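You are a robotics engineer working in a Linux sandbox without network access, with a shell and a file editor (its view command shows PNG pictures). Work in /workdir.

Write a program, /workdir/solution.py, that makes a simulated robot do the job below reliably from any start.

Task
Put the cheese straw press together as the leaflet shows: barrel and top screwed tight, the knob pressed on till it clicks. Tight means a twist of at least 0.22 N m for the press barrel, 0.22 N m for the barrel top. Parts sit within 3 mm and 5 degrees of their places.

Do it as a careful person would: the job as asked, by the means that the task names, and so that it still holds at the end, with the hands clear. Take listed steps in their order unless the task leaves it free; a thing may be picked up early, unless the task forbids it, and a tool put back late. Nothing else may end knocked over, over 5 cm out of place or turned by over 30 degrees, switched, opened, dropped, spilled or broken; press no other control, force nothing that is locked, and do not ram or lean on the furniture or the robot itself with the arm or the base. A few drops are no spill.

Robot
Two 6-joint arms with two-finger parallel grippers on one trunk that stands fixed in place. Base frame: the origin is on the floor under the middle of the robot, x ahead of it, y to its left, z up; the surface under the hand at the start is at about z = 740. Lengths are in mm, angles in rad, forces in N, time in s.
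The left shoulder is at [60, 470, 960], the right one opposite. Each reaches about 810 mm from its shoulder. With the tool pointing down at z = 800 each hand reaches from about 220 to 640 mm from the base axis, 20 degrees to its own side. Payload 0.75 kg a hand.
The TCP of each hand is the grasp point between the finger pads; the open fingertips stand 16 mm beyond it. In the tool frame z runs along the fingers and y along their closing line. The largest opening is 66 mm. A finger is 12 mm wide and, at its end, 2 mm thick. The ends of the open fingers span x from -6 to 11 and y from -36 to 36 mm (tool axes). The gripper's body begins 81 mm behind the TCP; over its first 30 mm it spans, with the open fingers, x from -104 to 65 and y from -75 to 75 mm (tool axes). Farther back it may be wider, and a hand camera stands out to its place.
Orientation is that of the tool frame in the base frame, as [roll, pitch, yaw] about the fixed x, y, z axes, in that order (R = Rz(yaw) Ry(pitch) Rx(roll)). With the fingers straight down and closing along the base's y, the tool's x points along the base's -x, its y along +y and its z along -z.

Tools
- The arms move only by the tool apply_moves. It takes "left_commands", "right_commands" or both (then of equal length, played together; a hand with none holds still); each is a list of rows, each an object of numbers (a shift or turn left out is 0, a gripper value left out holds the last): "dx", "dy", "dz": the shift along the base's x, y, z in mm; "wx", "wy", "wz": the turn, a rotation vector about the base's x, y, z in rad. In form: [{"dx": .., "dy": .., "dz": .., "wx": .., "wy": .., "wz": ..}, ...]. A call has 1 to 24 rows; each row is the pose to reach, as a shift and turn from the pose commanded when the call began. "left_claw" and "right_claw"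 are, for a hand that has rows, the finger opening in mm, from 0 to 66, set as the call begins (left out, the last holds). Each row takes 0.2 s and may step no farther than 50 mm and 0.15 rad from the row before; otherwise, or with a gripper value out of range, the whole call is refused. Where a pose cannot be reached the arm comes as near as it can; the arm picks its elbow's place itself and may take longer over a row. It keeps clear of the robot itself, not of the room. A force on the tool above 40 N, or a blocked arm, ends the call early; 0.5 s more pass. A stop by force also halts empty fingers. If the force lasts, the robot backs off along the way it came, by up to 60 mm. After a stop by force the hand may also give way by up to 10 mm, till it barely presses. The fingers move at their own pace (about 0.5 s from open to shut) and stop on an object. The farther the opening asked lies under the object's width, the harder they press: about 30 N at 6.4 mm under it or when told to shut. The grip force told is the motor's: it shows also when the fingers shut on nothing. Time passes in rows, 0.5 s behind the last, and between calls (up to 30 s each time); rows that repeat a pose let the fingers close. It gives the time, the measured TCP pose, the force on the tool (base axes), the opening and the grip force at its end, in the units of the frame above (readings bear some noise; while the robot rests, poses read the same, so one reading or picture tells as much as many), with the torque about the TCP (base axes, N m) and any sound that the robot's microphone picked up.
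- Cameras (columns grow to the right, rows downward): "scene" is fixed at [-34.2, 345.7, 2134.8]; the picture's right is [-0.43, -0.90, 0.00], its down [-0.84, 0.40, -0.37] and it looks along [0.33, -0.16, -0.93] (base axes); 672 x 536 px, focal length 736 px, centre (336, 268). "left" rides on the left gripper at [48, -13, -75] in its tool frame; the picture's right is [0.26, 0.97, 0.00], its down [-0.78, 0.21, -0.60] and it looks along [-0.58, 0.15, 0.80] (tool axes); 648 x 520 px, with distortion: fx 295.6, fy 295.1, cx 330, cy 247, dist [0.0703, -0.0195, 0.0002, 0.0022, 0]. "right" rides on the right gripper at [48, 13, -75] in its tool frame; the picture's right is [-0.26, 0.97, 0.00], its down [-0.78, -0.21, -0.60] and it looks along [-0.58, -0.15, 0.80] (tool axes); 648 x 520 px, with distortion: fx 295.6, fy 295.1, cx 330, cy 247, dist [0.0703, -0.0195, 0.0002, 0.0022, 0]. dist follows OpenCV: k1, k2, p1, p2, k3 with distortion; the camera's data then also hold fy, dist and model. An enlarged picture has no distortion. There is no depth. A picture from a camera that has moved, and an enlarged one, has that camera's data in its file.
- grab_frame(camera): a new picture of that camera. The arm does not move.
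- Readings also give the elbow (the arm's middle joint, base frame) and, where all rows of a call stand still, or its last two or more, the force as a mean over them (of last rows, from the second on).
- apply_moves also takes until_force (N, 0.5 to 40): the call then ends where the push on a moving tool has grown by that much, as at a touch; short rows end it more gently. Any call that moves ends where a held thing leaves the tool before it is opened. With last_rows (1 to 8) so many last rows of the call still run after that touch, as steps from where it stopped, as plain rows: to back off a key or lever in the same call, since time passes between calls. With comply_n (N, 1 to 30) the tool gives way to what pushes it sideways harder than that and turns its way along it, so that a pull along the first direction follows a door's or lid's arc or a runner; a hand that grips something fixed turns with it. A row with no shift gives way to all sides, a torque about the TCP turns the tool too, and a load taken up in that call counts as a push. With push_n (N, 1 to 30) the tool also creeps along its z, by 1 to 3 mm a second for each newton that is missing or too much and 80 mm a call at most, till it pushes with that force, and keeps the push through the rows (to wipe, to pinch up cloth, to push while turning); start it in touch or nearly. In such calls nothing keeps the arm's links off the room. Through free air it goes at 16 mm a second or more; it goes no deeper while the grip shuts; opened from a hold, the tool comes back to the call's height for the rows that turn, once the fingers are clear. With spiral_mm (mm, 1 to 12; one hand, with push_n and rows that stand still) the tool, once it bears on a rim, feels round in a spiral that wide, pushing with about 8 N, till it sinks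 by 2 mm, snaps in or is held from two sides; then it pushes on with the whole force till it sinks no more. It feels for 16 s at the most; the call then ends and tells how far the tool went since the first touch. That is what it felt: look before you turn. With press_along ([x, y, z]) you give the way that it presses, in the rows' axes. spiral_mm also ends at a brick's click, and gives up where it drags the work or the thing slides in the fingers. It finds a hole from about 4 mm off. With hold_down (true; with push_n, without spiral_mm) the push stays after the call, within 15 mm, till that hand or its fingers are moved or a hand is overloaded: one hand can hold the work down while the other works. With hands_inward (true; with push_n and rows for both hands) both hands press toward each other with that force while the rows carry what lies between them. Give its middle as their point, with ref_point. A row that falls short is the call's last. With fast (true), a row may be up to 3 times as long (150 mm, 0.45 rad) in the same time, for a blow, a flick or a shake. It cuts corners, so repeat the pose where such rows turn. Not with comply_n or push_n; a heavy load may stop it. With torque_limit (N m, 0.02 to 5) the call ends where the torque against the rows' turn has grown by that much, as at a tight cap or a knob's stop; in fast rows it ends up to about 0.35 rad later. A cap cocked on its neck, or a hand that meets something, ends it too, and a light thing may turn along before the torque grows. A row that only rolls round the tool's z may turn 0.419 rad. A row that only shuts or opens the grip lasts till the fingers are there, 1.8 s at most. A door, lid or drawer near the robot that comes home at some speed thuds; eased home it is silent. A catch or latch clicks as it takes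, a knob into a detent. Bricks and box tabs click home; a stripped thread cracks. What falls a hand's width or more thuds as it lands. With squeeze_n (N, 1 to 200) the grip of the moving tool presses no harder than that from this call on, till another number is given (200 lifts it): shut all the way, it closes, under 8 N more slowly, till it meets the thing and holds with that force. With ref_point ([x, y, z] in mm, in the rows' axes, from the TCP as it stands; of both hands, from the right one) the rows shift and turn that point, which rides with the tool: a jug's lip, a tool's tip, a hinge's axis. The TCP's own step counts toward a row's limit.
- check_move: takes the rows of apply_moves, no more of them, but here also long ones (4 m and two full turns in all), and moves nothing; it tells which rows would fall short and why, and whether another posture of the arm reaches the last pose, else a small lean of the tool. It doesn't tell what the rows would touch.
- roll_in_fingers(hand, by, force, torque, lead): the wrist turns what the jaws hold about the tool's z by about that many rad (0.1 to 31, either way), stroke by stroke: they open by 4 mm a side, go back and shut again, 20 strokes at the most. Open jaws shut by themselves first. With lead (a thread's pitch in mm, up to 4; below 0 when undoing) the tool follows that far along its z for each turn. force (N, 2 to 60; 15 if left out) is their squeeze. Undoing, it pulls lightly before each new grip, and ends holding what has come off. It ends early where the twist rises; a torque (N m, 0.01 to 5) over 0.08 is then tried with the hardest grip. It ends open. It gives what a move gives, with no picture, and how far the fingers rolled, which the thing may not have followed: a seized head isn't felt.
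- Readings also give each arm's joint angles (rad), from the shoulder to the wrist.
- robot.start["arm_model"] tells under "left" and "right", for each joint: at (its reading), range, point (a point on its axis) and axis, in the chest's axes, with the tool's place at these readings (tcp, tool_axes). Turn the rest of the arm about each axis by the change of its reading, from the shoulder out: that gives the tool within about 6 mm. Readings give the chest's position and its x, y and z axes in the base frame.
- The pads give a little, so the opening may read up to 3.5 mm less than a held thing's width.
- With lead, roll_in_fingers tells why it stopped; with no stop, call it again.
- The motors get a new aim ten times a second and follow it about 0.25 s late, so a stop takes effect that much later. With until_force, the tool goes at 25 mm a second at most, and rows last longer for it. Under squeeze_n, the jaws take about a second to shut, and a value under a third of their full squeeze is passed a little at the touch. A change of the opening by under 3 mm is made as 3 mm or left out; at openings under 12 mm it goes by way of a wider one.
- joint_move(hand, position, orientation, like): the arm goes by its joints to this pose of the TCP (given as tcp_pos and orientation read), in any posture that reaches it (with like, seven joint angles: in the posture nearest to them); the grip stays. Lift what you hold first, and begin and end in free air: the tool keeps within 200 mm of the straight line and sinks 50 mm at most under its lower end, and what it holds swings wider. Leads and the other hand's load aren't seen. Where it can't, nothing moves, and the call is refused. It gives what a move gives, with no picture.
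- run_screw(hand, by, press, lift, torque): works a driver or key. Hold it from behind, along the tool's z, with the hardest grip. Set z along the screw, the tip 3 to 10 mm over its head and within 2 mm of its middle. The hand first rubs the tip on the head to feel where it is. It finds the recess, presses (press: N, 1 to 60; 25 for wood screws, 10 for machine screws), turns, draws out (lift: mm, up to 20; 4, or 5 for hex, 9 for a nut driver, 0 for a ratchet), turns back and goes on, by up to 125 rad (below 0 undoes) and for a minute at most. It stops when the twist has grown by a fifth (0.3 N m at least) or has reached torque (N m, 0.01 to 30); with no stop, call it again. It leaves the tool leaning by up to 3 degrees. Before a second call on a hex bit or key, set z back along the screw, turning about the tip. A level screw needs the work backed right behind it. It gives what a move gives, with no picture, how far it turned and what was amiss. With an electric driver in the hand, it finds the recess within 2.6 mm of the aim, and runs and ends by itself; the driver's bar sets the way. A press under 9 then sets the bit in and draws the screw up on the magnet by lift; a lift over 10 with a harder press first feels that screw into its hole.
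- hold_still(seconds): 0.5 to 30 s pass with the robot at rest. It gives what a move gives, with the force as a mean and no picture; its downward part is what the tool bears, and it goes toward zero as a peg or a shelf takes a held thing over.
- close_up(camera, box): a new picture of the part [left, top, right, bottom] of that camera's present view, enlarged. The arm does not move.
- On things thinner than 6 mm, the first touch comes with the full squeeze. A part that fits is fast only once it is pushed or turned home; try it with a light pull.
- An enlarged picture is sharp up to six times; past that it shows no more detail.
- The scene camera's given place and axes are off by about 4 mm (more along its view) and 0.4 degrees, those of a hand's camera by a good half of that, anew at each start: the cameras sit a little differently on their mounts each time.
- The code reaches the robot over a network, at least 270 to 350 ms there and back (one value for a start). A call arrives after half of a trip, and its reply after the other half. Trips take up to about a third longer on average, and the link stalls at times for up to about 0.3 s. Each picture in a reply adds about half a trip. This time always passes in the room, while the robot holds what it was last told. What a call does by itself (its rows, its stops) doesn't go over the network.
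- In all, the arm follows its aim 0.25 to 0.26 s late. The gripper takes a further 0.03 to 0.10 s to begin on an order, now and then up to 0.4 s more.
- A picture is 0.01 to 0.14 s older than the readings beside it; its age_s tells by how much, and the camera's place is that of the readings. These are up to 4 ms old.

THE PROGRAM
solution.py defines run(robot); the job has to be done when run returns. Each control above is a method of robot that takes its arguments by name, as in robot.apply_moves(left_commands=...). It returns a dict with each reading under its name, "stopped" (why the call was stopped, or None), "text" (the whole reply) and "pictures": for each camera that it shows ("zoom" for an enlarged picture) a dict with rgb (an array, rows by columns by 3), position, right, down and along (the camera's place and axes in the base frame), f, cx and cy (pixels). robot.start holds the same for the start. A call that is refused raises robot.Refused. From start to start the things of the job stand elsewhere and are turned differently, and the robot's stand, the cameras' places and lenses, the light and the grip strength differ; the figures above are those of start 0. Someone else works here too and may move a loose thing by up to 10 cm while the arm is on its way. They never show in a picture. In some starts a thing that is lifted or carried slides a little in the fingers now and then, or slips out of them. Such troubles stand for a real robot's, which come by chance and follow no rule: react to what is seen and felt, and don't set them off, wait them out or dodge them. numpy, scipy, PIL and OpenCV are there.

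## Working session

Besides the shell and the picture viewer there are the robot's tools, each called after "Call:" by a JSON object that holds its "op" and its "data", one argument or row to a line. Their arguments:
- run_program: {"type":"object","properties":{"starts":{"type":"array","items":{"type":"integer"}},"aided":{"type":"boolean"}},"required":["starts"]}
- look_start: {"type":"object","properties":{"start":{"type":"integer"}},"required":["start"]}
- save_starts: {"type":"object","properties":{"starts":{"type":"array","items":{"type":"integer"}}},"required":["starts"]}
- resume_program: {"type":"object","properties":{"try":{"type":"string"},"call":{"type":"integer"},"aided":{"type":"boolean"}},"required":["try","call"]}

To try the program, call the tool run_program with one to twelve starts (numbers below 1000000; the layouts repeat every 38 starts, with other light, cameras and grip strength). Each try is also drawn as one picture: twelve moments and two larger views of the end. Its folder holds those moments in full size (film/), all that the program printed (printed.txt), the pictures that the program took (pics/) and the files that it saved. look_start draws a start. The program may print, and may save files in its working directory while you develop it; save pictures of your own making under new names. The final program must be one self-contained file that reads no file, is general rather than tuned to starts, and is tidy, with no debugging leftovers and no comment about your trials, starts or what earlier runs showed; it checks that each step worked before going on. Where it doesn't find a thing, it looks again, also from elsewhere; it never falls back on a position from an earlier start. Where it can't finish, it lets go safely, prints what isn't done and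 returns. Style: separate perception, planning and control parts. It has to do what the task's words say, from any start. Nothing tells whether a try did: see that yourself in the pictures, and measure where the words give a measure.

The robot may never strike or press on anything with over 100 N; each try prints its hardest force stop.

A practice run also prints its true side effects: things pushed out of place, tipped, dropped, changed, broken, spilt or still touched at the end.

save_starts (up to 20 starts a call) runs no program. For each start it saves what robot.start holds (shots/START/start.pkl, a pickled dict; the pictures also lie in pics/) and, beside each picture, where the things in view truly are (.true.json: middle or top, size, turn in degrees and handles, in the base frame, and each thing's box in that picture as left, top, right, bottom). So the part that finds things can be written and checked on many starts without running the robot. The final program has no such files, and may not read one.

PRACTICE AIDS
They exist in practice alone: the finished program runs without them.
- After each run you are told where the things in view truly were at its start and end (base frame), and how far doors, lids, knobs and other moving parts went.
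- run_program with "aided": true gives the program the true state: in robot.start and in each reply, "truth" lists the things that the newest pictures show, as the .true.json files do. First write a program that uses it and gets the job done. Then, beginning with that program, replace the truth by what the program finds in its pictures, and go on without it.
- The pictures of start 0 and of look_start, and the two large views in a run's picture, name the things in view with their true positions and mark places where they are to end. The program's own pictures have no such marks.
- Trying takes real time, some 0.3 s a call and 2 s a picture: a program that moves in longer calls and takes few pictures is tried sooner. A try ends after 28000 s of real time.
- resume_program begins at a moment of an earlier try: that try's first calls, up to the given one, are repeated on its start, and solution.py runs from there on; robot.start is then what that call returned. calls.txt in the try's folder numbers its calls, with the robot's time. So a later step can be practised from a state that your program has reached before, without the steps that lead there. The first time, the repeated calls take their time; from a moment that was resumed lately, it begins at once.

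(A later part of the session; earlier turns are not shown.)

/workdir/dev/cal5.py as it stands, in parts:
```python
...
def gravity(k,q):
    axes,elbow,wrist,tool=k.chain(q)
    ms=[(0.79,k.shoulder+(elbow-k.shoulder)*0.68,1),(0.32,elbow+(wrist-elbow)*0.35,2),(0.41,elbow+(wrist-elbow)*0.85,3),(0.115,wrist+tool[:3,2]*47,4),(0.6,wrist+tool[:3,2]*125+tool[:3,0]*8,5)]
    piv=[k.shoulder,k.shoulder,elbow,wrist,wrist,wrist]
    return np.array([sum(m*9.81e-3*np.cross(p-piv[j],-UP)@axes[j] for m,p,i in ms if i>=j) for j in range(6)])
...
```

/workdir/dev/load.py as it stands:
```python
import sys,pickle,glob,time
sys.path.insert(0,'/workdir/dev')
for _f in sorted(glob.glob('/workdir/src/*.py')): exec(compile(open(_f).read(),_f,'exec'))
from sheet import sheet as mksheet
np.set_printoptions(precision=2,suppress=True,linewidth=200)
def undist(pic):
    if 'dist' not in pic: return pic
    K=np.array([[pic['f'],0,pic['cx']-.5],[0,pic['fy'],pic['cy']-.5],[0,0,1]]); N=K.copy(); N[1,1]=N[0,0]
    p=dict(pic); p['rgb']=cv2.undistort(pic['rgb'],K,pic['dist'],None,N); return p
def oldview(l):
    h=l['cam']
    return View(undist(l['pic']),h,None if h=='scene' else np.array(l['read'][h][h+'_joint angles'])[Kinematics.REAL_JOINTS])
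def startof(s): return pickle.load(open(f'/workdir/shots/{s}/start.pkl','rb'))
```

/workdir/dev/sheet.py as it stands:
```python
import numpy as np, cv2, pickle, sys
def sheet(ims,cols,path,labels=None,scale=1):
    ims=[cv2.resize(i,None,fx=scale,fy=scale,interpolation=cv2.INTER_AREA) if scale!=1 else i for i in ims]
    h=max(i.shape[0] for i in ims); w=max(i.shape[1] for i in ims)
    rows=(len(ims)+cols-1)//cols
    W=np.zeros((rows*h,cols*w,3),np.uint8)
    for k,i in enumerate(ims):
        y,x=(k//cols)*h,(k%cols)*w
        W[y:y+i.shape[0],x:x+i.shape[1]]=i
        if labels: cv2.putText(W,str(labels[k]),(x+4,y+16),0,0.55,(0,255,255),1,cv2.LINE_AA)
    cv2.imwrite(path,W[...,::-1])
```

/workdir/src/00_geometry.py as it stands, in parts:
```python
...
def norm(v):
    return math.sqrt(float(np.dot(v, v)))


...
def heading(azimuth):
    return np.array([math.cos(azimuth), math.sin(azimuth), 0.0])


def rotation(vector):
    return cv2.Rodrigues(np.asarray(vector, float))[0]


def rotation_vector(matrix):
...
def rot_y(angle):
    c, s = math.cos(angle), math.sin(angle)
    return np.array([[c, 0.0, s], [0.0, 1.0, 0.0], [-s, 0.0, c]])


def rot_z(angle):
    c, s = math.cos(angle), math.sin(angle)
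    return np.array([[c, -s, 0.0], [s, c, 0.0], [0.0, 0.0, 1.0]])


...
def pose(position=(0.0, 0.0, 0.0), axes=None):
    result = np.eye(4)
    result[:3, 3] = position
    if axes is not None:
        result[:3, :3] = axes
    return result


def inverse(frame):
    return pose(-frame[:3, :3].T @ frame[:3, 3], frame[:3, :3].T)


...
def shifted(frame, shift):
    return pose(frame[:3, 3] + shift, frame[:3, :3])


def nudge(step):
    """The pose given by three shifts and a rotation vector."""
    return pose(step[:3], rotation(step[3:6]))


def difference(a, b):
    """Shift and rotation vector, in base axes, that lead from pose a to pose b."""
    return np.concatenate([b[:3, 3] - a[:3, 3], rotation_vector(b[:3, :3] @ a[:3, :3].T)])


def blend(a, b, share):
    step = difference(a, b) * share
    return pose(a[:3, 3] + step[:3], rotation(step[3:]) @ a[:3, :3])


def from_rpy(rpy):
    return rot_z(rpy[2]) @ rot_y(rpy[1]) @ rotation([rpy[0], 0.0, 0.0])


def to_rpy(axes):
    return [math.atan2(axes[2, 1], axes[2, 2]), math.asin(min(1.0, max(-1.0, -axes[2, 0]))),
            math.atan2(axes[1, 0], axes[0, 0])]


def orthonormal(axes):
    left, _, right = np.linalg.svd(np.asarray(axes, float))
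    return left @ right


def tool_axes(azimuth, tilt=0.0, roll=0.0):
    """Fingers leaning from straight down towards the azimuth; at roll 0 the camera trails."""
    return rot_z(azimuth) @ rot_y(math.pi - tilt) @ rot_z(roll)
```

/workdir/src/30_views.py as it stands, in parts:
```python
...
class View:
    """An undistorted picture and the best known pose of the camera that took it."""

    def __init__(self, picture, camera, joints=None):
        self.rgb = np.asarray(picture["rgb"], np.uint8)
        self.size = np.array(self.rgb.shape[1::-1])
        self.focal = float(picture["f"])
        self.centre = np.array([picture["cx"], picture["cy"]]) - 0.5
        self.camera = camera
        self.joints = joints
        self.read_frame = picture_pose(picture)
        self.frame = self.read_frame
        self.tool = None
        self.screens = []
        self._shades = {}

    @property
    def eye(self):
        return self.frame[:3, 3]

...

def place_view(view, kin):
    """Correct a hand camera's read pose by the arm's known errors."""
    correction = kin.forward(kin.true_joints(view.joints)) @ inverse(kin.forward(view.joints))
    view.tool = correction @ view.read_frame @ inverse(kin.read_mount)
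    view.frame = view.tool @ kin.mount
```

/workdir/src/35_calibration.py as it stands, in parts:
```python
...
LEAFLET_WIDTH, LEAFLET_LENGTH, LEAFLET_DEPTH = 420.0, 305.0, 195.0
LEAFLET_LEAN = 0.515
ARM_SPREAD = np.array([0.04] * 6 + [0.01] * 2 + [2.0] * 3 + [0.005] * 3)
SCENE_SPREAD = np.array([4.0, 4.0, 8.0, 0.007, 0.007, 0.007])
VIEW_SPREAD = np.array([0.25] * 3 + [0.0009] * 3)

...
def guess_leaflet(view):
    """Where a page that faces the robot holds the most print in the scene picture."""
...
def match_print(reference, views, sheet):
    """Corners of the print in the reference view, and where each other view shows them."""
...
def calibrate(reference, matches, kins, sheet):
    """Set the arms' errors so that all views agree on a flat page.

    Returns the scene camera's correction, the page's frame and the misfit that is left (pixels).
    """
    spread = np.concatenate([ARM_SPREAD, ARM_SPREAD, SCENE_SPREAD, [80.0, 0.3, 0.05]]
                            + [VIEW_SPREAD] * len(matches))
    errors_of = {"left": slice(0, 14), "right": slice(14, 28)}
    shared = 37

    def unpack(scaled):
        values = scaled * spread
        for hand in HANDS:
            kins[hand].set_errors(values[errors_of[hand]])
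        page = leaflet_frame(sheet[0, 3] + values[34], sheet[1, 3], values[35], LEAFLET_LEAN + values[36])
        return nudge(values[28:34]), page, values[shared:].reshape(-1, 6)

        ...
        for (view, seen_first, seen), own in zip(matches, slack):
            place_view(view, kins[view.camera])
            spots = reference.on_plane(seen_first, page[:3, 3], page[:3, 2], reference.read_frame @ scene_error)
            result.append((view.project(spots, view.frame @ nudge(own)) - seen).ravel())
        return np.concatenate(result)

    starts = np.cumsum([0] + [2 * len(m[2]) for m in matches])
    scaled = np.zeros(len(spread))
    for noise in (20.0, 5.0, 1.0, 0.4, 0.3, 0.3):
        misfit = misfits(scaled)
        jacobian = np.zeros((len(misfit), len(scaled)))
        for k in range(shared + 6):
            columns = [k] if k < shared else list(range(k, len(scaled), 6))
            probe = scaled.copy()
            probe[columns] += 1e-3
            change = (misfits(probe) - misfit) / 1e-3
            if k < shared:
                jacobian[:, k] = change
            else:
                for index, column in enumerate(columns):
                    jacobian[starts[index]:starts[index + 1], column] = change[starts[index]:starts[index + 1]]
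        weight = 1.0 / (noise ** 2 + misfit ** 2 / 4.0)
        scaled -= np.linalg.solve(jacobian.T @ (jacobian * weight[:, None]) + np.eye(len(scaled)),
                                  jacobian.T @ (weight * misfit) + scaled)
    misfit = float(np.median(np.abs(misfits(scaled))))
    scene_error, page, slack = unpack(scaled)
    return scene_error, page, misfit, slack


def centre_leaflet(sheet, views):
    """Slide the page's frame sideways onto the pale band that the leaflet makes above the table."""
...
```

```bash
cd /workdir; cat > src/10_kinematics.py <<'E'
# ======================================================================================
# Models: the arms
# ======================================================================================

class Kinematics:
    """One arm: where its joint readings put the tool, given the errors of its build."""

    UPPER_ARM = np.array([59.55, 0.0, 300.0])
    FOREARM = 300.0
    HAND = 199.8
    REAL_JOINTS = [0, 1, 3, 4, 5, 6]

    def __init__(self, start, hand):
        model = start["arm_model"][hand]
        chest = np.round(start["chest position"], 0)
        self.read_stand = pose(chest + model["point"][1])
        self.sense = float(np.sign(model["axis"][0][2]))
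        self.low, self.high = np.array(model["range"])[self.REAL_JOINTS].T
        tool = pose(chest + model["tcp"], orthonormal(np.array(model["tool_axes"]).T))
        self.read_mount = inverse(tool) @ picture_pose(start["pictures"][hand])
        self.set_errors(np.zeros(18))

    def set_errors(self, errors):
        """Six joint offsets, the arm's place on the trunk and the camera's place on its mount."""
        self.offset = errors[:6]
        self.stand = self.read_stand @ nudge(errors[6:12])
        self.shoulder = self.stand[:3, 3]
        self.mount = self.read_mount @ nudge(errors[12:18])

    def chain(self, joints):
        """The six joint axes, the elbow, the wrist and the tool's pose."""
        q = joints + self.offset
        waist = self.stand[:3, :3] @ rot_z(self.sense * q[0])
        upper = waist @ rot_y(q[1])
        fore = upper @ rot_y(q[2])
        rolled = fore @ rot_z(self.sense * q[3])
        tool = rolled @ rot_y(q[4]) @ rot_z(self.sense * q[5])
        elbow = self.shoulder + upper @ self.UPPER_ARM
        wrist = elbow + fore[:, 2] * self.FOREARM
        axes = np.array([self.sense * waist[:, 2], waist[:, 1], waist[:, 1], self.sense * fore[:, 2],
                         rolled[:, 1], self.sense * tool[:, 2]])
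        return axes, elbow, wrist, pose(wrist + tool[:, 2] * self.HAND, tool)

    def forward(self, joints):
        return self.chain(joints)[3]

    def jacobian(self, joints, point=None):
        axes, elbow, wrist, tool = self.chain(joints)
        point = tool[:3, 3] if point is None else point
        pivots = np.array([self.shoulder, self.shoulder, elbow, wrist, wrist, wrist])
        return np.vstack([np.cross(axes, point - pivots).T, axes.T])

    def weight_torques(self, joints):
        """What the arm's own weight puts on each joint, in N m."""
        axes, elbow, wrist, tool = self.chain(joints)
        pivots = np.array([self.shoulder, self.shoulder, elbow, wrist, wrist, wrist])
        masses = ((1, 0.79, 0.32 * self.shoulder + 0.68 * elbow), (2, 0.73, 0.37 * elbow + 0.63 * wrist),
                  (5, 0.72, wrist + 112.0 * tool[:3, 2]))
        torques = np.zeros(6)
        for last, mass, place in masses:
            torques[:last + 1] += (9.81e-3 * mass * np.cross(axes, place - pivots) @ -UP)[:last + 1]
        return torques

    def solve(self, tool, near=None):
        """Joints for a pose with the elbow up, whatever their ranges; None if it is too far."""
        tool = inverse(self.stand) @ tool
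        reach = tool[:3, 3] - tool[:3, 2] * self.HAND
        upper, span = norm(self.UPPER_ARM), norm(reach)
        if not 20.0 < span < upper + self.FOREARM - 0.01:
            return None
        crank = math.atan2(self.UPPER_ARM[0], self.UPPER_ARM[2])
        waist = math.atan2(reach[1], reach[0])
        lift = (math.atan2(math.hypot(reach[0], reach[1]), reach[2]) - crank
                - math.acos((upper ** 2 + span ** 2 - self.FOREARM ** 2) / (2 * upper * span)))
        bend = math.pi + crank - math.acos(
            (upper ** 2 + self.FOREARM ** 2 - span ** 2) / (2 * upper * self.FOREARM))
        m = (rot_z(waist) @ rot_y(lift + bend)).T @ tool[:3, :3]
        side = -1.0 if near is not None and near[4] + self.offset[4] < 0 else 1.0
        joints = np.array([self.sense * waist, lift, bend,
                           self.sense * math.atan2(side * m[1, 2], side * m[0, 2]),
                           side * math.acos(min(1.0, max(-1.0, m[2, 2]))),
                           self.sense * math.atan2(side * m[2, 1], -side * m[2, 0])]) - self.offset
        if near is not None:
            joints[[3, 5]] += 2 * math.pi * np.round((near[[3, 5]] - joints[[3, 5]]) / (2 * math.pi))
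        return joints

    def room(self, joints):
        """How far each joint is from the nearer end of its range."""
        return np.minimum(joints - self.low, self.high - joints)


def picture_pose(picture):
    axes = np.stack([picture["right"], picture["down"], picture["along"]], axis=1)
    return pose(picture["position"], orthonormal(axes))


E
python - <<'E'
s=open('/workdir/src/30_views.py').read()
a=s.index('def place_view')
s=s[:a]+'''def place_view(view, kin):
    """Correct a hand camera's read pose by the arm's known errors."""
    view.tool = kin.forward(view.joints) @ view.drift
    view.frame = view.tool @ kin.mount


'''
s=s.replace('''    def __init__(self, picture, camera, joints=None):''','''    def __init__(self, picture, camera, nominal=None, joints=None):''')
s=s.replace('''        self.tool = None
''','''        self.tool = None
        if nominal is not None:
            self.drift = inverse(nominal.forward(joints) @ nominal.read_mount) @ self.read_frame
            self.drift = nominal.read_mount @ self.drift @ inverse(nominal.read_mount)
''')
open('/workdir/src/30_views.py','w').write(s)
s=open('/workdir/src/35_calibration.py').read()
s=s.replace('LEAFLET_LEAN = 0.515','LEAFLET_LEAN = math.radians(30.0)')
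s=s.replace('ARM_SPREAD = np.array([0.04] * 6 + [0.01] * 2 + [2.0] * 3 + [0.005] * 3)','ARM_SPREAD = np.array([0.015, 0.007, 0.007, 0.04, 0.035, 0.045] + [2.5, 2.5, 1.5, 0.006, 0.006, 0.001]\n                      + [2.2, 2.2, 3.5] + [0.004] * 3)')
s=s.replace('VIEW_SPREAD = np.array([0.25] * 3 + [0.0009] * 3)','VIEW_SPREAD = np.array([0.12] * 3 + [0.0003] * 3)')
s=s.replace('[80.0, 0.3, 0.05]','[80.0, 0.3, 0.0005]')
s=s.replace('{"left": slice(0, 14), "right": slice(14, 28)}','{"left": slice(0, 18), "right": slice(18, 36)}').replace('shared = 37','shared = 45')
s=s.replace('values[34], sheet[1, 3], values[35], LEAFLET_LEAN + values[36]','values[42], sheet[1, 3], values[43], LEAFLET_LEAN + values[44]').replace('nudge(values[28:34])','nudge(values[36:42])')
s=s.replace('''    for noise in (20.0, 5.0, 1.0, 0.4, 0.3, 0.3):''','''    for noise in (20.0, 5.0, 1.0, 0.3, 0.2, 0.2, 0.2):''')
s=s.replace('''        scaled -= np.linalg.solve(jacobian.T @ (jacobian * weight[:, None]) + np.eye(len(scaled)),
                                  jacobian.T @ (weight * misfit) + scaled)
''','''        trust = np.ones(len(scaled))
        trust[shared:] = np.repeat(1.0 / np.maximum(1.0, np.sum(scaled[shared:].reshape(-1, 6) ** 2, axis=1) / 12.0), 6)
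        scaled -= np.linalg.solve(jacobian.T @ (jacobian * weight[:, None]) + np.diag(trust),
                                  jacobian.T @ (weight * misfit) + trust * scaled)
''')
open('/workdir/src/35_calibration.py','w').write(s)
s=open('/workdir/dev/load.py').read()
s=s.replace('''def oldview(l):
    h=l['cam']
    return View(undist(l['pic']),h,None if h=='scene' else np.array(l['read'][h][h+'_joint angles'])[Kinematics.REAL_JOINTS])''','''def oldview(l,S):
    h=l['cam']
    if h=='scene': return View(l['pic'],h)
    return View(undist(l['pic']),h,Kinematics(S,h),np.array(l['read'][h][h+'_joint angles'])[Kinematics.REAL_JOINTS])
def errors_of(k):
    a=inverse(k.read_stand)@k.stand; b=inverse(k.read_mount)@k.mount
    return np.r_[k.offset,a[:3,3],rotation_vector(a),b[:3,3],rotation_vector(b)]''')
open('/workdir/dev/load.py','w').write(s)
E
cat > dev/cal3.py <<'E'
from load import *
import os
os.makedirs('/workdir/dev/cal',exist_ok=True)
U=np.array([57.3]*6+[1,1,1,57.3,57.3,57.3]*2)
for st in (18,5,0):
    L=pickle.load(open(f'/workdir/runs/005_start{st}/log.pkl','rb')); S=startof(st)
    V=[oldview(l,S) for l in L]; kins={h:Kinematics(S,h) for h in HANDS}
    sh=guess_leaflet(V[0]); M=match_print(V[1],V[2:],sh)
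    se,page,mis,slack=calibrate(V[1],M,kins,sh); print('misfit',mis,'slack',np.median(abs(slack),0)*1.48*[1,1,1,57,57,57],np.flatnonzero(np.sum((slack/VIEW_SPREAD)**2,1)>30))
    for v in V[:2]: v.frame=v.read_frame@se
    page=centre_leaflet(page,[m[0] for m in M]+V[:1])
    print('scene',se[:3,3],np.degrees(rotation_vector(se)),'page',page[:3,3])
    for h in HANDS: print(h,errors_of(kins[h])*U,V[10 if h=='left' else 60].drift[:3,3])
    pickle.dump(dict({h:errors_of(kins[h]) for h in HANDS},scene=se,page=page,start=st),open('/workdir/dev/cal/%s.pkl'%('%.1f_%.1f'%(S['left_tcp_pos'][0],S['pictures']['scene']['position'][0])),'wb'))
    rng=np.random.default_rng(0)
    for rep in range(3):
        sub=[m for h in HANDS for m in [[m for m in M if m[0].camera==h][i] for i in rng.choice(sum(m[0].camera==h for m in M),9,replace=False)]]
        k2={h:Kinematics(S,h) for h in HANDS}; t=time.time(); calibrate(V[1],sub,k2,sh)
        for h in HANDS:
            q=kins[h].solve(pose([430,150 if h=='left' else -150,780],tool_axes(0)))
            print('   ',h,difference(kins[h].forward(q),k2[h].forward(q))*[1,1,1,57,57,57],k2[h].mount[:3,3]-kins[h].mount[:3,3],round(time.time()-t,1))
E
cd dev; python cal3.py
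```

```text
misfit 0.05255954385933137 slack [0.07 0.08 0.1  0.01 0.01 0.01] [25 48 57]
scene [-0.68  2.12 -0.89] [-0.19  0.11 -0.01] page [674.7  146.29 740.  ]
left [-0.43 -0.56 -0.39  2.45 -1.25  2.66 -0.06  1.31  0.14 -0.04  0.68  0.   -1.1   0.04 -2.28  0.1  -0.07 -0.23] [-0.01 -0.96 -0.74]
right [ 0.17  0.09 -0.12 -1.63  0.63  3.48  0.42 -0.78  0.08 -0.1  -0.01  0.    0.73 -1.62 -1.45  0.03  0.09  0.13] [-1.2  -1.37 -0.06]
    left [-0.18  0.22 -0.28  0.02 -0.02  0.12] [-0.04 -0.12  0.06] 0.6
    right [ 0.15 -0.36 -0.13 -0.02 -0.   -0.06] [ 0.16 -0.09 -0.14] 0.6
    left [-0.08 -0.04 -0.15  0.   -0.02  0.12] [-0.24  0.19  0.33] 0.6
    right [ 0.36  0.03 -0.28 -0.02 -0.03 -0.08] [ 0.22  0.01 -0.23] 0.6
    left [ 0.38  1.08 -0.79  0.05 -0.01  0.13] [0.03 0.19 0.19] 0.6
    right [ 0.35  0.55 -1.04  0.03  0.01 -0.04] [ 0.05 -0.02  0.33] 0.6
misfit 0.059235607100589505 slack [0.09 0.11 0.1  0.02 0.01 0.01] [38 43 44 50 51 55 61 66 70 71]
scene [-9.27  2.54  5.22] [0.02 0.13 0.52] page [608.36 144.14 740.  ]
left [ 0.12  0.12  0.    1.27 -1.17  0.13 -3.12  0.89  0.73 -0.09 -0.06 -0.   -0.56  3.05 -0.19  0.04 -0.03 -0.  ] [ 0.24  0.38 -0.14]
right [-1.11 -0.2   0.02  1.62  3.63  0.69  6.47 -2.38 -0.36 -0.07  0.2  -0.   -1.1  -0.29 -0.94 -0.38 -0.07 -0.01] [-1.39  0.68 -0.45]
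    left [ 0.39  0.66 -0.1   0.04 -0.01  0.05] [ 0.03  0.01 -0.19] 0.7
    right [ 0.15  1.04 -0.18  0.1  -0.05  0.05] [-0.06 -0.28  0.38] 0.7
    left [-0.17 -0.03  0.29  0.03  0.03  0.01] [ 0.05 -0.21 -0.57] 0.5
    right [-0.62  0.29  0.47  0.01 -0.01  0.  ] [-0.22 -0.16 -0.04] 0.5
    left [ 0.21  1.36 -0.16  0.05  0.01  0.04] [ 0.08 -0.07 -0.18] 0.6
    right [-0.03  0.64  0.04  0.07 -0.17 -0.01] [-0.51 -0.14  0.91] 0.6
misfit 0.043317568150385455 slack [0.08 0.08 0.09 0.01 0.01 0.01] []
scene [-3.66 -2.47  2.91] [-0.14  0.05  0.21] page [700.07 218.22 740.  ]
left [ 1.38  0.25 -0.02 -4.23 -0.04  3.64 -2.47 -3.16  0.06  0.27 -0.34 -0.01  0.82 -1.2  -7.25 -0.17  0.24  0.05] [-0.04 -0.06 -0.01]
right [ 0.27 -0.19 -0.26 -1.22  1.45 -2.64  0.95  2.31 -0.09 -0.18  0.24  0.   -3.52  1.27 -1.94 -0.07  0.24  0.07] [ 0.59  0.77 -0.7 ]
    left [-0.07  0.26  0.08 -0.04  0.    0.05] [-0.04 -0.2   0.03] 0.8
    right [-0.   -0.26 -0.07 -0.    0.    0.09] [-0.04  0.08  0.17] 0.8
    left [-0.13  0.29 -0.03 -0.04 -0.    0.02] [-0.11 -0.26  0.16] 0.7
    right [ 0.04 -0.33 -0.2   0.   -0.01  0.04] [0.   0.12 0.17] 0.7
    left [-0.04 -0.13 -0.1  -0.01  0.02  0.07] [ 0.12 -0.15  0.05] 0.6
    right [-0.17  0.18  0.16 -0.01  0.    0.1 ] [-0.1  -0.06  0.04] 0.6
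```

```bash
cd /workdir; cat > dev/exp.py <<'E'
"""Experiment base: src + simple joint-row player."""
import sys; sys.path.insert(0,'/workdir/dev')
from load import *
import os
def key(S): return '%.1f_%.1f'%(S['left_tcp_pos'][0],S['pictures']['scene']['position'][0])
class A:
    def __init__(s,robot,hand):
        s.robot=robot; s.hand=hand; S=robot.start; s.nom=Kinematics(S,hand); s.kin=Kinematics(S,hand)
        f='/workdir/dev/cal/%s.pkl'%key(S); s.st=None
        if os.path.exists(f): c=pickle.load(open(f,'rb')); s.kin.set_errors(c[hand]); s.st=c['start']
        s.read(S); s.aim=s.q.copy(); s.log=[]
    def read(s,r):
        h=s.hand; s.r=r; q0=np.array(r[h+'_joint angles'])[s.nom.REAL_JOINTS]; T=pose(r[h+'_tcp_pos'],from_rpy(r[h+'_orientation']))
        J=s.nom.jacobian(q0); d=difference(s.nom.forward(q0),T); w=np.array([1/.05]*3+[1/.0005]*3)
        s.q=q0+np.linalg.lstsq(np.vstack([J*w[:,None],np.eye(6)/.0005]),np.r_[d*w,np.zeros(6)],rcond=None)[0]
        s.F=np.array(r.get(h+'_mean force',r[h+'_ft_force'])); s.M=np.array(r[h+'_torque']); s.T=s.kin.forward(s.q)
    def rows(s,qs,claw=None,tag='',**kw):
        for i in range(0,len(qs),24):
            ch=qs[i:i+24]; T0=s.nom.forward(s.aim)
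            a={s.hand+'_commands':[dict(zip(('dx','dy','dz','wx','wy','wz'),map(float,difference(T0,s.nom.forward(q))))) for q in ch]}
            if claw is not None: a[s.hand+'_claw']=claw
            s.read(s.robot.apply_moves(**a,**kw)); s.aim=ch[-1].copy()
            if s.r['stopped']: print('STOP',s.r['stopped']); s.aim=s.q.copy(); break
        s.log.append(dict(tag=tag,aim=s.aim.copy(),q=s.q.copy(),F=s.F,M=s.M,r=s.r,qs=qs))
        return s.r
    def path(s,q0,q1,mm=40,rad=.13):
        n=1
        while True:
            Q=[q0+(q1-q0)*k/n for k in range(n+1)]; P=[s.nom.forward(q) for q in Q]; Dd=[difference(a,b) for a,b in zip(P,P[1:])]
            if all(norm(d[:3])<mm and norm(d[3:])<rad for d in Dd): return Q[1:]
            n+=1
    def go(s,q,hold=2,mm=40,rad=.13,**kw): return s.rows(s.path(s.aim,q,mm,rad)+[q]*hold,**kw)
    def line(s,T,hold=2,mm=30,rad=.1,**kw):
        T0=s.kin.forward(s.aim); d=difference(T0,T); n=int(max(norm(d[:3])/mm,norm(d[3:])/rad))+1; Q=[]; q=s.aim
        for k in range(n): q=s.kin.solve(blend(T0,T,(k+1)/n),q); Q.append(q)
        return s.rows(Q+[q]*hold,**kw)
    def sync(s,q):
        T=s.nom.forward(q); s.read(s.robot.joint_move(hand=s.hand,position=list(T[:3,3]),orientation=to_rpy(T))); s.aim=q.copy()
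    def lift(s,z=1080): T=s.kin.forward(s.aim); s.line(pose([T[0,3],T[1,3],z],T[:3,:3]))
    def save(s): pickle.dump(s.log,open('log_%s.pkl'%s.hand,'wb'))
PARK=np.array([-0.9,-0.5,1.9,0,1.6,0])
E
cat > solution.py <<'E'
import sys; sys.path.insert(0,'/workdir/dev')
from exp import *
np.set_printoptions(precision=2,suppress=True,linewidth=220)
def run(robot):
    L=A(robot,'left'); R=A(robot,'right'); rng=np.random.default_rng(1)
    R.lift(); R.go(PARK); L.lift()
    q0=L.kin.solve(pose([420,300,1020],tool_axes(-0.4,0.1,0.3))); L.go(q0); L.sync(q0)
    try:
      if L.st==18:
        sg=np.array([1,1,-1,1,1,1.])
        for amp,n,fast in ((0.05,1,0),(0.05,5,0),(0.08,1,1),(0.03,12,0)):
            for k in range(14):
                s=1 if k<7 else -1
                q=q0+rng.uniform(-1,1,6)*0.005; a=q-s*amp*sg*[1,1.4,1,1,.6,1]*0.8
                L.rows(L.path(L.aim,a,25,.07)+[a,a]+[a+(q-a)*(i+1)/n for i in range(n)]+[q]*4,tag='app%d_%d_%d'%(amp*1e3,n,s),**({'fast':True} if fast else {}))
        q=q0.copy(); L.go(q)
        for j in (0,3,4):
            for s in (1,-1):
                q=q+np.eye(6)[j]*s*0.02; L.go(q,tag='j%d'%j)
                for k in range(12): q=q+np.eye(6)[j]*s*0.001; L.rows([q,q],tag='j%d'%j)
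      elif L.st==5:
        for k in range(70):
            while True:
                az=rng.uniform(-1.0,0.2); r=rng.uniform(250,620); q=L.kin.solve(pose(L.kin.shoulder+heading(az)*r+[0,0,rng.uniform(0,130)],tool_axes(az+rng.uniform(-1,1),rng.uniform(0,.8),rng.uniform(-2,2))))
                if q is not None and L.kin.room(q).min()>0.1 and q[4]>0.3 and L.kin.forward(q)[0,3]<520 and all(L.kin.forward(x)[2,3]>945 and L.kin.forward(x)[0,3]<540 for x in L.path(L.aim,q)): break
            L.go(q,hold=4,tag='rand')
      else:
        def rep(t): print(t,'cmd',L.kin.forward(L.aim)[:3,3],'tcp',L.T[:3,3],'lag',(L.aim-L.q)*1e3,'F',L.F,'M',L.M,'open',L.r['left_opening'],L.r['left_finger_force'])
        ax=tool_axes(-0.67); P=np.array([461,154,0.])
        L.go(L.kin.solve(pose(P+[0,0,950],ax)))
        for z in (820,):
            T=pose(P+[0,0,z],ax); L.line(T,mm=20)
            for i in range(3):
                d=difference(L.T,T); C=L.kin.forward(L.aim); L.line(pose(C[:3,3]+d[:3],rotation(d[3:])@C[:3,:3])); rep('settle')
        robot.grab_frame(camera='left')
        C=L.kin.forward(L.aim); L.line(shifted(C,[0,0,772-L.T[2,3]+6]),mm=10); rep('down')
        L.rows([L.aim]*6,claw=0); rep('grip'); robot.grab_frame(camera='left')
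        K=np.array([43,265,227,10.4,37,10.4]); base=L.aim.copy(); Jz=L.kin.jacobian(L.q)[2]/1000
        for f in (0,5,10,15,20,25,30,35):
            q=base-Jz*f/K; L.rows([q]*4,tag='push'); rep('push %d'%f)
            if f in (10,20,30):
                for s in (1,-1):
                    for a in (0.02,0.04,0.06,0.1,0.2,0): L.rows(L.path(L.aim,q+np.eye(6)[5]*a*s,rad=.04)+[q+np.eye(6)[5]*a*s]*2,tag='twist'); rep('  twist %.2f'%(a*s))
        L.rows([base]*3); rep('back'); L.rows([base]*4,claw=66); L.lift(900)
    finally: L.save()
E
```

```text
(no output)
```

Call:
{"op": "run_program", "data": {
  "starts": [0,18,5],
  "aided": true
}}

```text
start 0: the program crashed; ended at 102 s after 60 calls; force stops 0; side effects: press foot is still touched; picture: runs/009_start0/film.png
truly, at the start (base frame, mm): press foot ring middle [461.0, 154.0, 758.0], turned -87.0 degrees; star die middle [545.0, 423.0, 756.0], turned -83.0 degrees; plunger middle [382.0, -104.0, 832.0], turned -62.0 degrees; finger yoke middle [393.0, 593.0, 755.0], turned 165.0 degrees; stop collar middle [383.0, 134.0, 749.0], turned -165.0 degrees; press barrel middle [573.0, 252.0, 795.0], turned -56.0 degrees; barrel top middle [392.0, 252.0, 748.0], turned 139.0 degrees; palm knob middle [569.0, -10.0, 765.0], turned -165.0 degrees; maple board middle [450.0, -100.0, 745.0], turned -92.0 degrees; maple board middle [459.0, 514.0, 745.0], turned -74.0 degrees; leaflet middle [800.0, 235.0, 873.0], turned -81.0 degrees
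truly, at the end (base frame, mm): press foot ring middle [474.0, 177.0, 758.0], turned -79.0 degrees; star die middle [545.0, 423.0, 756.0], turned -83.0 degrees; plunger middle [382.0, -104.0, 832.0], turned -62.0 degrees; finger yoke middle [393.0, 593.0, 755.0], turned 165.0 degrees; stop collar middle [383.0, 134.0, 749.0], turned -165.0 degrees; press barrel middle [573.0, 252.0, 795.0], turned -56.0 degrees; palm knob middle [569.0, -10.0, 765.0], turned -165.0 degrees; maple board middle [450.0, -100.0, 745.0], turned -92.0 degrees; leaflet middle [800.0, 235.0, 873.0], turned -81.0 degrees; maple board middle [459.0, 514.0, 745.0], turned -74.0 degrees
  0.22 -0.12] open 0.0 23.9
  twist 0.10 cmd [444.55 163.81 758.11] tcp [459.98 152.37 792.18] lag [ 1.14 55.68 24.71  0.98  0.24 15.03] F [ 1.89 -0.85 33.11] M [ 0.12 -0.07 -0.17] open 0.0 23.6
  twist 0.20 cmd [444.55 163.81 758.11] tcp [460.18 152.88 792.01] lag [ 1.26 55.33 24.74  3.65 -0.26 10.24] F [ 2.14 -0.44 31.41] M [ 0.02 -0.03 -0.08] open 0.0 23.8
  twist 0.00 cmd [444.55 163.81 758.11] tcp [459.67 152.6  792.08] lag [  1.26  55.43  24.83   0.57  -1.65 -13.79] F [ 1.92 -1.48 32.28] M [0.18 0.12 0.09] open 0.0 23.3
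  twist -0.02 cmd [444.55 163.81 758.11] tcp [459.59 152.71 792.26] lag [  1.1   55.85  24.71   1.25  -2.48 -11.08] F [ 2.92 -2.32 33.29] M [0.06 0.05 0.11] open 0.0 24.0
  twist -0.04 cmd [444.55 163.81 758.11] tcp [459.37 152.62 792.26] lag [  0.92  56.4   23.63   0.6   -1.64 -16.93] F [ 2.93 -2.79 33.35] M [0.15 0.08 0.09] open 0.0 23.1
  twist -0.06 cmd [444.55 163.81 758.11] tcp [459.21 152.4  792.34] lag [ 0.69 56.26 24.21 -0.3  -2.47 -5.81] F [ 0.73 -0.24 32.14] M [0.1  0.02 0.02] open 0.0 23.2
  twist -0.10 cmd [444.55 163.81 758.11] tcp [459.1  152.19 792.28] lag [ -0.43  55.9   24.7    1.66  -2.79 -15.83] F [-0.18 -0.27 30.53] M [ 0.07 -0.07  0.08] open 0.0 23.5
  twist -0.20 cmd [444.55 163.81 758.11] tcp [458.87 151.83 792.17] lag [ -1.02  56.12  23.84   0.93  -1.31 -17.32] F [ 3.14 -2.72 37.13] M [0.28 0.2  0.07] open 0.0 23.2
  twist 0.00 cmd [444.55 163.81 758.11] tcp [459.17 152.3  792.07] lag [-0.84 56.2  23.33  3.63 -0.74 11.38] F [ 4.13 -2.43 36.79] M [ 0.27  0.23 -0.17] open 0.0 23.8
push 35 cmd [441.09 166.3  752.02] tcp [459.07 152.3  792.09] lag [-0.64 66.49 28.06  4.    0.81  5.24] F [ 4.33 -3.28 39.33] M [ 0.17  0.08 -0.1 ] open 0.0 23.5
Traceback (most recent call last):
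  File "solution.py", line 44, in run
    L.rows([base]*3); rep('back'); L.rows([base]*4,claw=66); L.lift(900)
    ~~~~~~^^^^^^^^^^
  File "/workdir/dev/exp.py", line 22, in rows
    s.read(s.robot.apply_moves(**a,**kw)); s.aim=ch[-1].copy()
           ~~~~~~~~~~~~~~~~~~~^^^^^^^^^^
Refused: row 1 steps farther than a row can; nothing moved

start 18: the program ran to its end; ended at 301 s after 141 calls; force stops 0; side effects: none; picture: runs/009_start18/film.png
truly, at the start (base frame, mm): press foot ring middle [441.0, 119.0, 758.0], turned -63.0 degrees; star die middle [464.0, 335.0, 756.0], turned 0.0 degrees; plunger middle [607.0, -55.0, 832.0], turned -32.0 degrees; finger yoke middle [412.0, 488.0, 755.0], turned 13.0 degrees; stop collar middle [569.0, 78.0, 749.0], turned -10.0 degrees; press barrel middle [598.0, 227.0, 795.0], turned -42.0 degrees; barrel top middle [349.0, 72.0, 748.0], turned -19.0 degrees; palm knob middle [518.0, -238.0, 765.0], turned -122.0 degrees; maple board middle [451.0, -139.0, 745.0], turned -96.0 degrees; maple board middle [421.0, 428.0, 745.0], turned -90.0 degrees; leaflet middle [770.0, 162.0, 873.0], turned -84.0 degrees
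truly, at the end (base frame, mm): press foot ring middle [441.0, 119.0, 758.0], turned -63.0 degrees; star die middle [464.0, 335.0, 756.0], turned 0.0 degrees; plunger middle [607.0, -55.0, 832.0], turned -32.0 degrees; finger yoke middle [412.0, 488.0, 755.0], turned 13.0 degrees; stop collar middle [569.0, 78.0, 749.0], turned -10.0 degrees; press barrel middle [598.0, 227.0, 795.0], turned -42.0 degrees; barrel top middle [349.0, 72.0, 748.0], turned -19.0 degrees; palm knob middle [518.0, -238.0, 765.0], turned -122.0 degrees; maple board middle [421.0, 428.0, 745.0], turned -90.0 degrees; leaflet middle [770.0, 162.0, 873.0], turned -84.0 degrees

start 5: the program ran to its end; ended at 332 s after 87 calls; force stops 0; side effects: none; picture: runs/009_start5/film.png
truly, at the start (base frame, mm): press foot ring middle [390.0, 113.0, 758.0], turned -111.0 degrees; star die middle [514.0, 196.0, 746.0], turned 17.0 degrees; plunger middle [346.0, -58.0, 832.0], turned -40.0 degrees; finger yoke middle [464.0, 507.0, 755.0], turned -135.0 degrees; stop collar middle [497.0, -130.0, 759.0], turned 141.0 degrees; press barrel middle [363.0, 323.0, 805.0], turned -86.0 degrees; barrel top middle [291.0, 104.0, 748.0], turned -63.0 degrees; palm knob middle [441.0, 62.0, 755.0], turned -91.0 degrees; maple board middle [388.0, -138.0, 745.0], turned -97.0 degrees; maple board middle [387.0, 444.0, 745.0], turned -85.0 degrees; leaflet middle [708.0, 160.0, 873.0], turned -84.0 degrees
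truly, at the end (base frame, mm): press foot ring middle [390.0, 113.0, 758.0], turned -111.0 degrees; star die middle [514.0, 196.0, 746.0], turned 17.0 degrees; plunger middle [346.0, -58.0, 832.0], turned -40.0 degrees; finger yoke middle [464.0, 507.0, 755.0], turned -135.0 degrees; stop collar middle [497.0, -130.0, 759.0], turned 141.0 degrees; press barrel middle [363.0, 323.0, 805.0], turned -86.0 degrees; barrel top middle [291.0, 104.0, 748.0], turned -63.0 degrees; palm knob middle [441.0, 62.0, 755.0], turned -91.0 degrees; maple board middle [387.0, 444.0, 745.0], turned -85.0 degrees
```

```bash
cd /workdir/dev; head -24 ../runs/009_start0/printed.txt | cut -c1-200; cat > t.py <<'E'
from load import *
np.set_printoptions(precision=1,suppress=True,linewidth=200,formatter={'float':lambda x:'%6.1f'%x})
L=pickle.load(open('/workdir/runs/009_start18/log_left.pkl','rb'))
for t in dict.fromkeys(l['tag'] for l in L if l['tag'].startswith('app')):
    a=np.array([l['aim']-l['q'] for l in L if l['tag']==t])*1e3; print('%-12s'%t,a.mean(0),a.std(0))
for j in (0,3,4):
    a=np.array([l['aim']-l['q'] for l in L if l['tag']=='j%d'%j])*1e3; print(j,a[:,j],'others',a.std(0))
S=startof(5); k=Kinematics(S,'left')
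L=[l for l in pickle.load(open('/workdir/runs/009_start5/log_left.pkl','rb')) if l['tag']=='rand']
from cal5 import gravity
for j in range(6):
  for gf in (k.weight_torques,lambda q:gravity(k,q)):
    A=[];B=[]
    for a,b in zip(L,L[1:]):
        d=(b['aim']-a['aim'])[j]; g=gf(b['q'])[j]
        if abs(d)>.06: A.append([1,g,np.sign(d),np.sign(d)*abs(g)]); B.append((b['aim']-b['q'])[j]*1e3)
    A=np.array(A);B=np.array(B); x=np.linalg.lstsq(A,B,rcond=None)[0]; print(j,x,'res %.1f'%(A@x-B).std(),'g',A[:,1].min().round(2),A[:,1].max().round(2))
E
python t.py
```

```text
settle cmd [461.02 152.72 823.61] tcp [459.97 155.28 814.95] lag [  1.7  -17.03   0.08   2.51  -0.12   2.61] F [ 1.82 -0.83  0.92] M [ 0.07  0.06 -0.03] open 66.0 0.0
settle cmd [462.05 151.44 828.66] tcp [459.11 155.4  814.82] lag [  2.17 -25.1   -3.79   0.66  -0.15   4.16] F [ 1.45 -0.6  -0.16] M [ 0.05  0.04 -0.02] open 66.0 0.0
settle cmd [463.94 150.05 833.84] tcp [458.98 155.46 815.62] lag [  2.66 -32.29  -6.24  -1.37  -4.17   5.05] F [-2.11  2.05 -1.13] M [-0.08 -0.09  0.  ] open 66.0 0.1
down cmd [463.94 150.05 796.22] tcp [462.89 152.12 792.96] lag [ 1.58 -6.12 -0.37  0.94 -4.82  0.11] F [ 0.56 -0.04  1.4 ] M [0.08 0.1  0.03] open 66.0 0.0
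grip cmd [463.94 150.05 796.22] tcp [462.6  151.17 792.87] lag [-0.25 -6.96  0.94  1.   -4.57  0.13] F [-0.73  0.61  3.87] M [-0.02 -0.04  0.02] open 0.0 23.1
push 0 cmd [463.94 150.05 796.22] tcp [462.6  151.17 792.77] lag [-0.25 -7.15  0.95  1.   -4.45  0.14] F [-0.97  1.19  5.43] M [-0.02  0.01 -0.02] open 0.0 23.1
push 5 cmd [460.87 152.2  789.69] tcp [462.6  151.26 792.75] lag [ 0.31  3.08  5.65  1.05 -2.69  0.21] F [ 0.24 -0.17 11.2 ] M [ 0.03 -0.07 -0.06] open 0.0 22.7
push 10 cmd [457.73 154.42 783.23] tcp [462.4  151.12 792.66] lag [ 0.36 14.75  7.24  0.86  3.18  0.28] F [ 2.54 -1.62 15.56] M [ 0.04 -0.09 -0.05] open 0.0 24.0
  twist 0.02 cmd [457.73 154.42 783.23] tcp [462.52 151.33 792.68] lag [ 0.15 14.76  7.29  2.87  2.91  3.62] F [ 1.26 -1.23 13.82] M [ 0.   -0.03 -0.01] open 0.0 23.6
  twist 0.04 cmd [457.73 154.42 783.23] tcp [462.42 151.32 792.66] lag [ 0.26 14.82  7.13  2.17  2.74 11.84] F [ 2.1  -1.04 14.53] M [ 0.1  -0.01 -0.08] open 0.0 23.4
  twist 0.06 cmd [457.73 154.42 783.23] tcp [462.38 151.46 792.65] lag [ 0.72 14.59  7.56  1.27  1.65 14.71] F [ 2.58 -1.55 15.18] M [ 0.11  0.04 -0.09] open 0.0 23.4
  twist 0.10 cmd [457.73 154.42 783.23] tcp [462.37 151.55 792.58] lag [ 0.98 14.62  7.19  0.9   1.94  7.9 ] F [ 2.59 -0.96 15.57] M [ 0.09  0.   -0.1 ] open 0.0 23.7
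  twist 0.20 cmd [457.73 154.42 783.23] tcp [462.28 151.94 792.86] lag [ 1.38 15.94  5.68  1.2   1.89 11.91] F [ 0.66  0.94 15.69] M [ 0.07 -0.02 -0.07] open 0.0 23.5
  twist 0.00 cmd [457.73 154.42 783.23] tcp [461.61 151.45 792.53] lag [ 0.52 14.74  6.84 -0.89 -0.23 -1.32] F [ 1.04 -1.05 13.42] M [0.12 0.11 0.  ] open 0.0 23.1
  twist -0.02 cmd [457.73 154.42 783.23] tcp [461.61 151.43 792.46] lag [ -0.29  14.53   6.98   1.4   -0.25 -14.31] F [ 2.05 -2.   15.38] M [0.1  0.14 0.06] open 0.0 23.8
  twist -0.04 cmd [457.73 154.42 783.23] tcp [461.55 151.2  792.44] lag [-0.45 14.96  6.04  0.6   1.5  -9.06] F [ 1.87 -1.2  17.36] M [0.21 0.17 0.02] open 0.0 23.5
  twist -0.06 cmd [457.73 154.42 783.23] tcp [461.4  151.13 792.44] lag [-0.17 15.48  5.03 -1.06  2.39 -4.45] F [ 1.8  -1.2  17.94] M [0.24 0.15 0.  ] open 0.0 23.7
  twist -0.10 cmd [457.73 154.42 783.23] tcp [461.2  151.05 792.45] lag [ -0.94  15.48   5.06   0.15   1.86 -11.16] F [-0.35 -0.27 15.92] M [0.04 0.01 0.05] open 0.0 23.8
  twist -0.20 cmd [457.73 154.42 783.23] tcp [460.79 150.43 792.53] lag [ -2.15  15.64   5.08  -0.54   1.95 -11.  ] F [-0.55 -0.63 15.16] M [0.03 0.02 0.06] open 0.0 23.6
  twist 0.00 cmd [457.73 154.42 783.23] tcp [461.28 151.27 792.56] lag [-0.76 15.31  5.85  0.94  0.22 11.08] F [ 0.76 -0.4  14.74] M [ 0.11 -0.02 -0.1 ] open 0.0 23.6
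push 15 cmd [454.53 156.68 776.84] tcp [461.48 151.37 792.49] lag [-0.49 24.75 11.93  2.62  1.06  5.08] F [ 2.69 -1.85 20.07] M [ 0.18  0.15 -0.08] open 0.0 23.9
push 20 cmd [451.27 159.01 770.52] tcp [461.41 151.36 792.37] lag [-0.09 34.64 16.91  2.43  2.65  3.64] F [ 3.74 -2.36 24.29] M [ 0.17  0.06 -0.04] open 0.0 23.7
  twist 0.02 cmd [451.27 159.01 770.52] tcp [461.42 151.35 792.37] lag [-0.14 34.67 16.86  2.59  2.73  5.56] F [ 4.28 -3.23 25.85] M [ 0.22  0.2  -0.14] open 0.0 23.3
  twist 0.04 cmd [451.27 159.01 770.52] tcp [461.33 151.43 792.38] lag [-0.04 35.13 15.97  2.36  3.32  6.71] F [ 4.35 -2.42 25.76] M [ 0.2   0.17 -0.14] open 0.0 23.6
app50_1_1    [   1.6   -2.7  -14.5    3.2    2.6    1.7] [   1.8    1.4    2.8    2.3    2.6    2.6]
app50_1_-1   [  -4.4  -34.2    1.9   -1.4   -3.6   -4.7] [   1.1    1.9    2.3    1.4    2.4    2.8]
app50_5_1    [   3.2   -3.0  -14.9    2.8    3.6    4.4] [   1.3    1.2    1.1    1.6    1.3    2.6]
app50_5_-1   [  -1.3  -33.0    1.5   -2.1   -3.5   -1.0] [   0.9    1.4    1.4    2.0    1.4    3.0]
app80_1_1    [   2.0   -1.3  -16.6    3.8    3.3    3.9] [   1.7    1.5    2.5    1.6    2.2    3.3]
app80_1_-1   [  -2.8  -34.3    4.3   -1.0   -6.9   -2.0] [   0.6    3.0    2.6    0.9    2.1    2.0]
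app30_12_1   [   2.9   -4.8  -11.8    3.0    0.3    4.6] [   1.3    1.5    1.9    2.2    1.9    2.3]
app30_12_-1  [  -0.5  -34.7    2.9   -3.6   -4.6    0.1] [   0.9    1.2    1.4    2.4    0.7    1.5]
0 [   2.9    3.0    3.8    4.6    1.5    2.0    2.9    3.7    1.4    2.3    3.0    0.5    0.3   -4.2   -4.9   -5.6   -3.9   -4.5   -2.9   -3.9   -4.6   -2.8   -3.8   -4.6   -3.2   -4.3] others [   3.4    2.8    1.2    1.4    1.0    1.5]
3 [   8.4    1.8    2.6    3.6    4.6    5.4    6.3    0.5    1.6    2.6    3.7    4.6    5.6   -0.2   -1.3   -2.2   -3.4   -3.5   -4.4   -5.3    0.1   -0.8   -1.8   -3.2   -4.1   -5.0] others [   0.8    1.3    1.6    3.8    1.2    0.8]
4 [   7.2    7.2    5.4    6.5    6.6    7.5    8.3    9.4    9.2   10.0   11.0    6.7    7.5   -6.7   -7.7   -8.6   -9.7  -10.3   -1.8   -2.3   -2.6   -2.7   -3.8   -2.9   -3.8   -4.9] others [   0.3    1.0    1.0    1.5    6.9    0.3]
0 [  -0.7    0.0    2.8    0.0] res 2.5 g 0.0 0.0
0 [  -0.7    0.0    2.8    0.0] res 2.5 g 0.0 0.0
1 [  -5.1   -2.6    6.0    2.0] res 3.3 g 0.95 8.45
1 [  -5.1   -2.6    6.0    2.0] res 3.3 g 0.95 8.4
2 [ -28.6    5.9   50.4  -12.1] res 5.2 g 3.2 3.87
2 [ -34.4    7.6   56.2  -13.8] res 5.2 g 3.2 3.84
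3 [   0.3  -12.1    2.8   -1.2] res 2.6 g -0.47 0.48
3 [   0.3  -13.1    3.2   -3.6] res 2.7 g -0.49 0.47
4 [   1.5  -11.0    4.0    1.0] res 3.6 g -0.08 0.4
4 [   1.5  -11.6    3.9    1.0] res 3.6 g -0.11 0.38
5 [   0.6    0.0    2.8   -0.0] res 4.3 g -0.0 0.0
5 [   0.6 -120.5    3.6 -145.5] res 4.0 g -0.03 0.02
```

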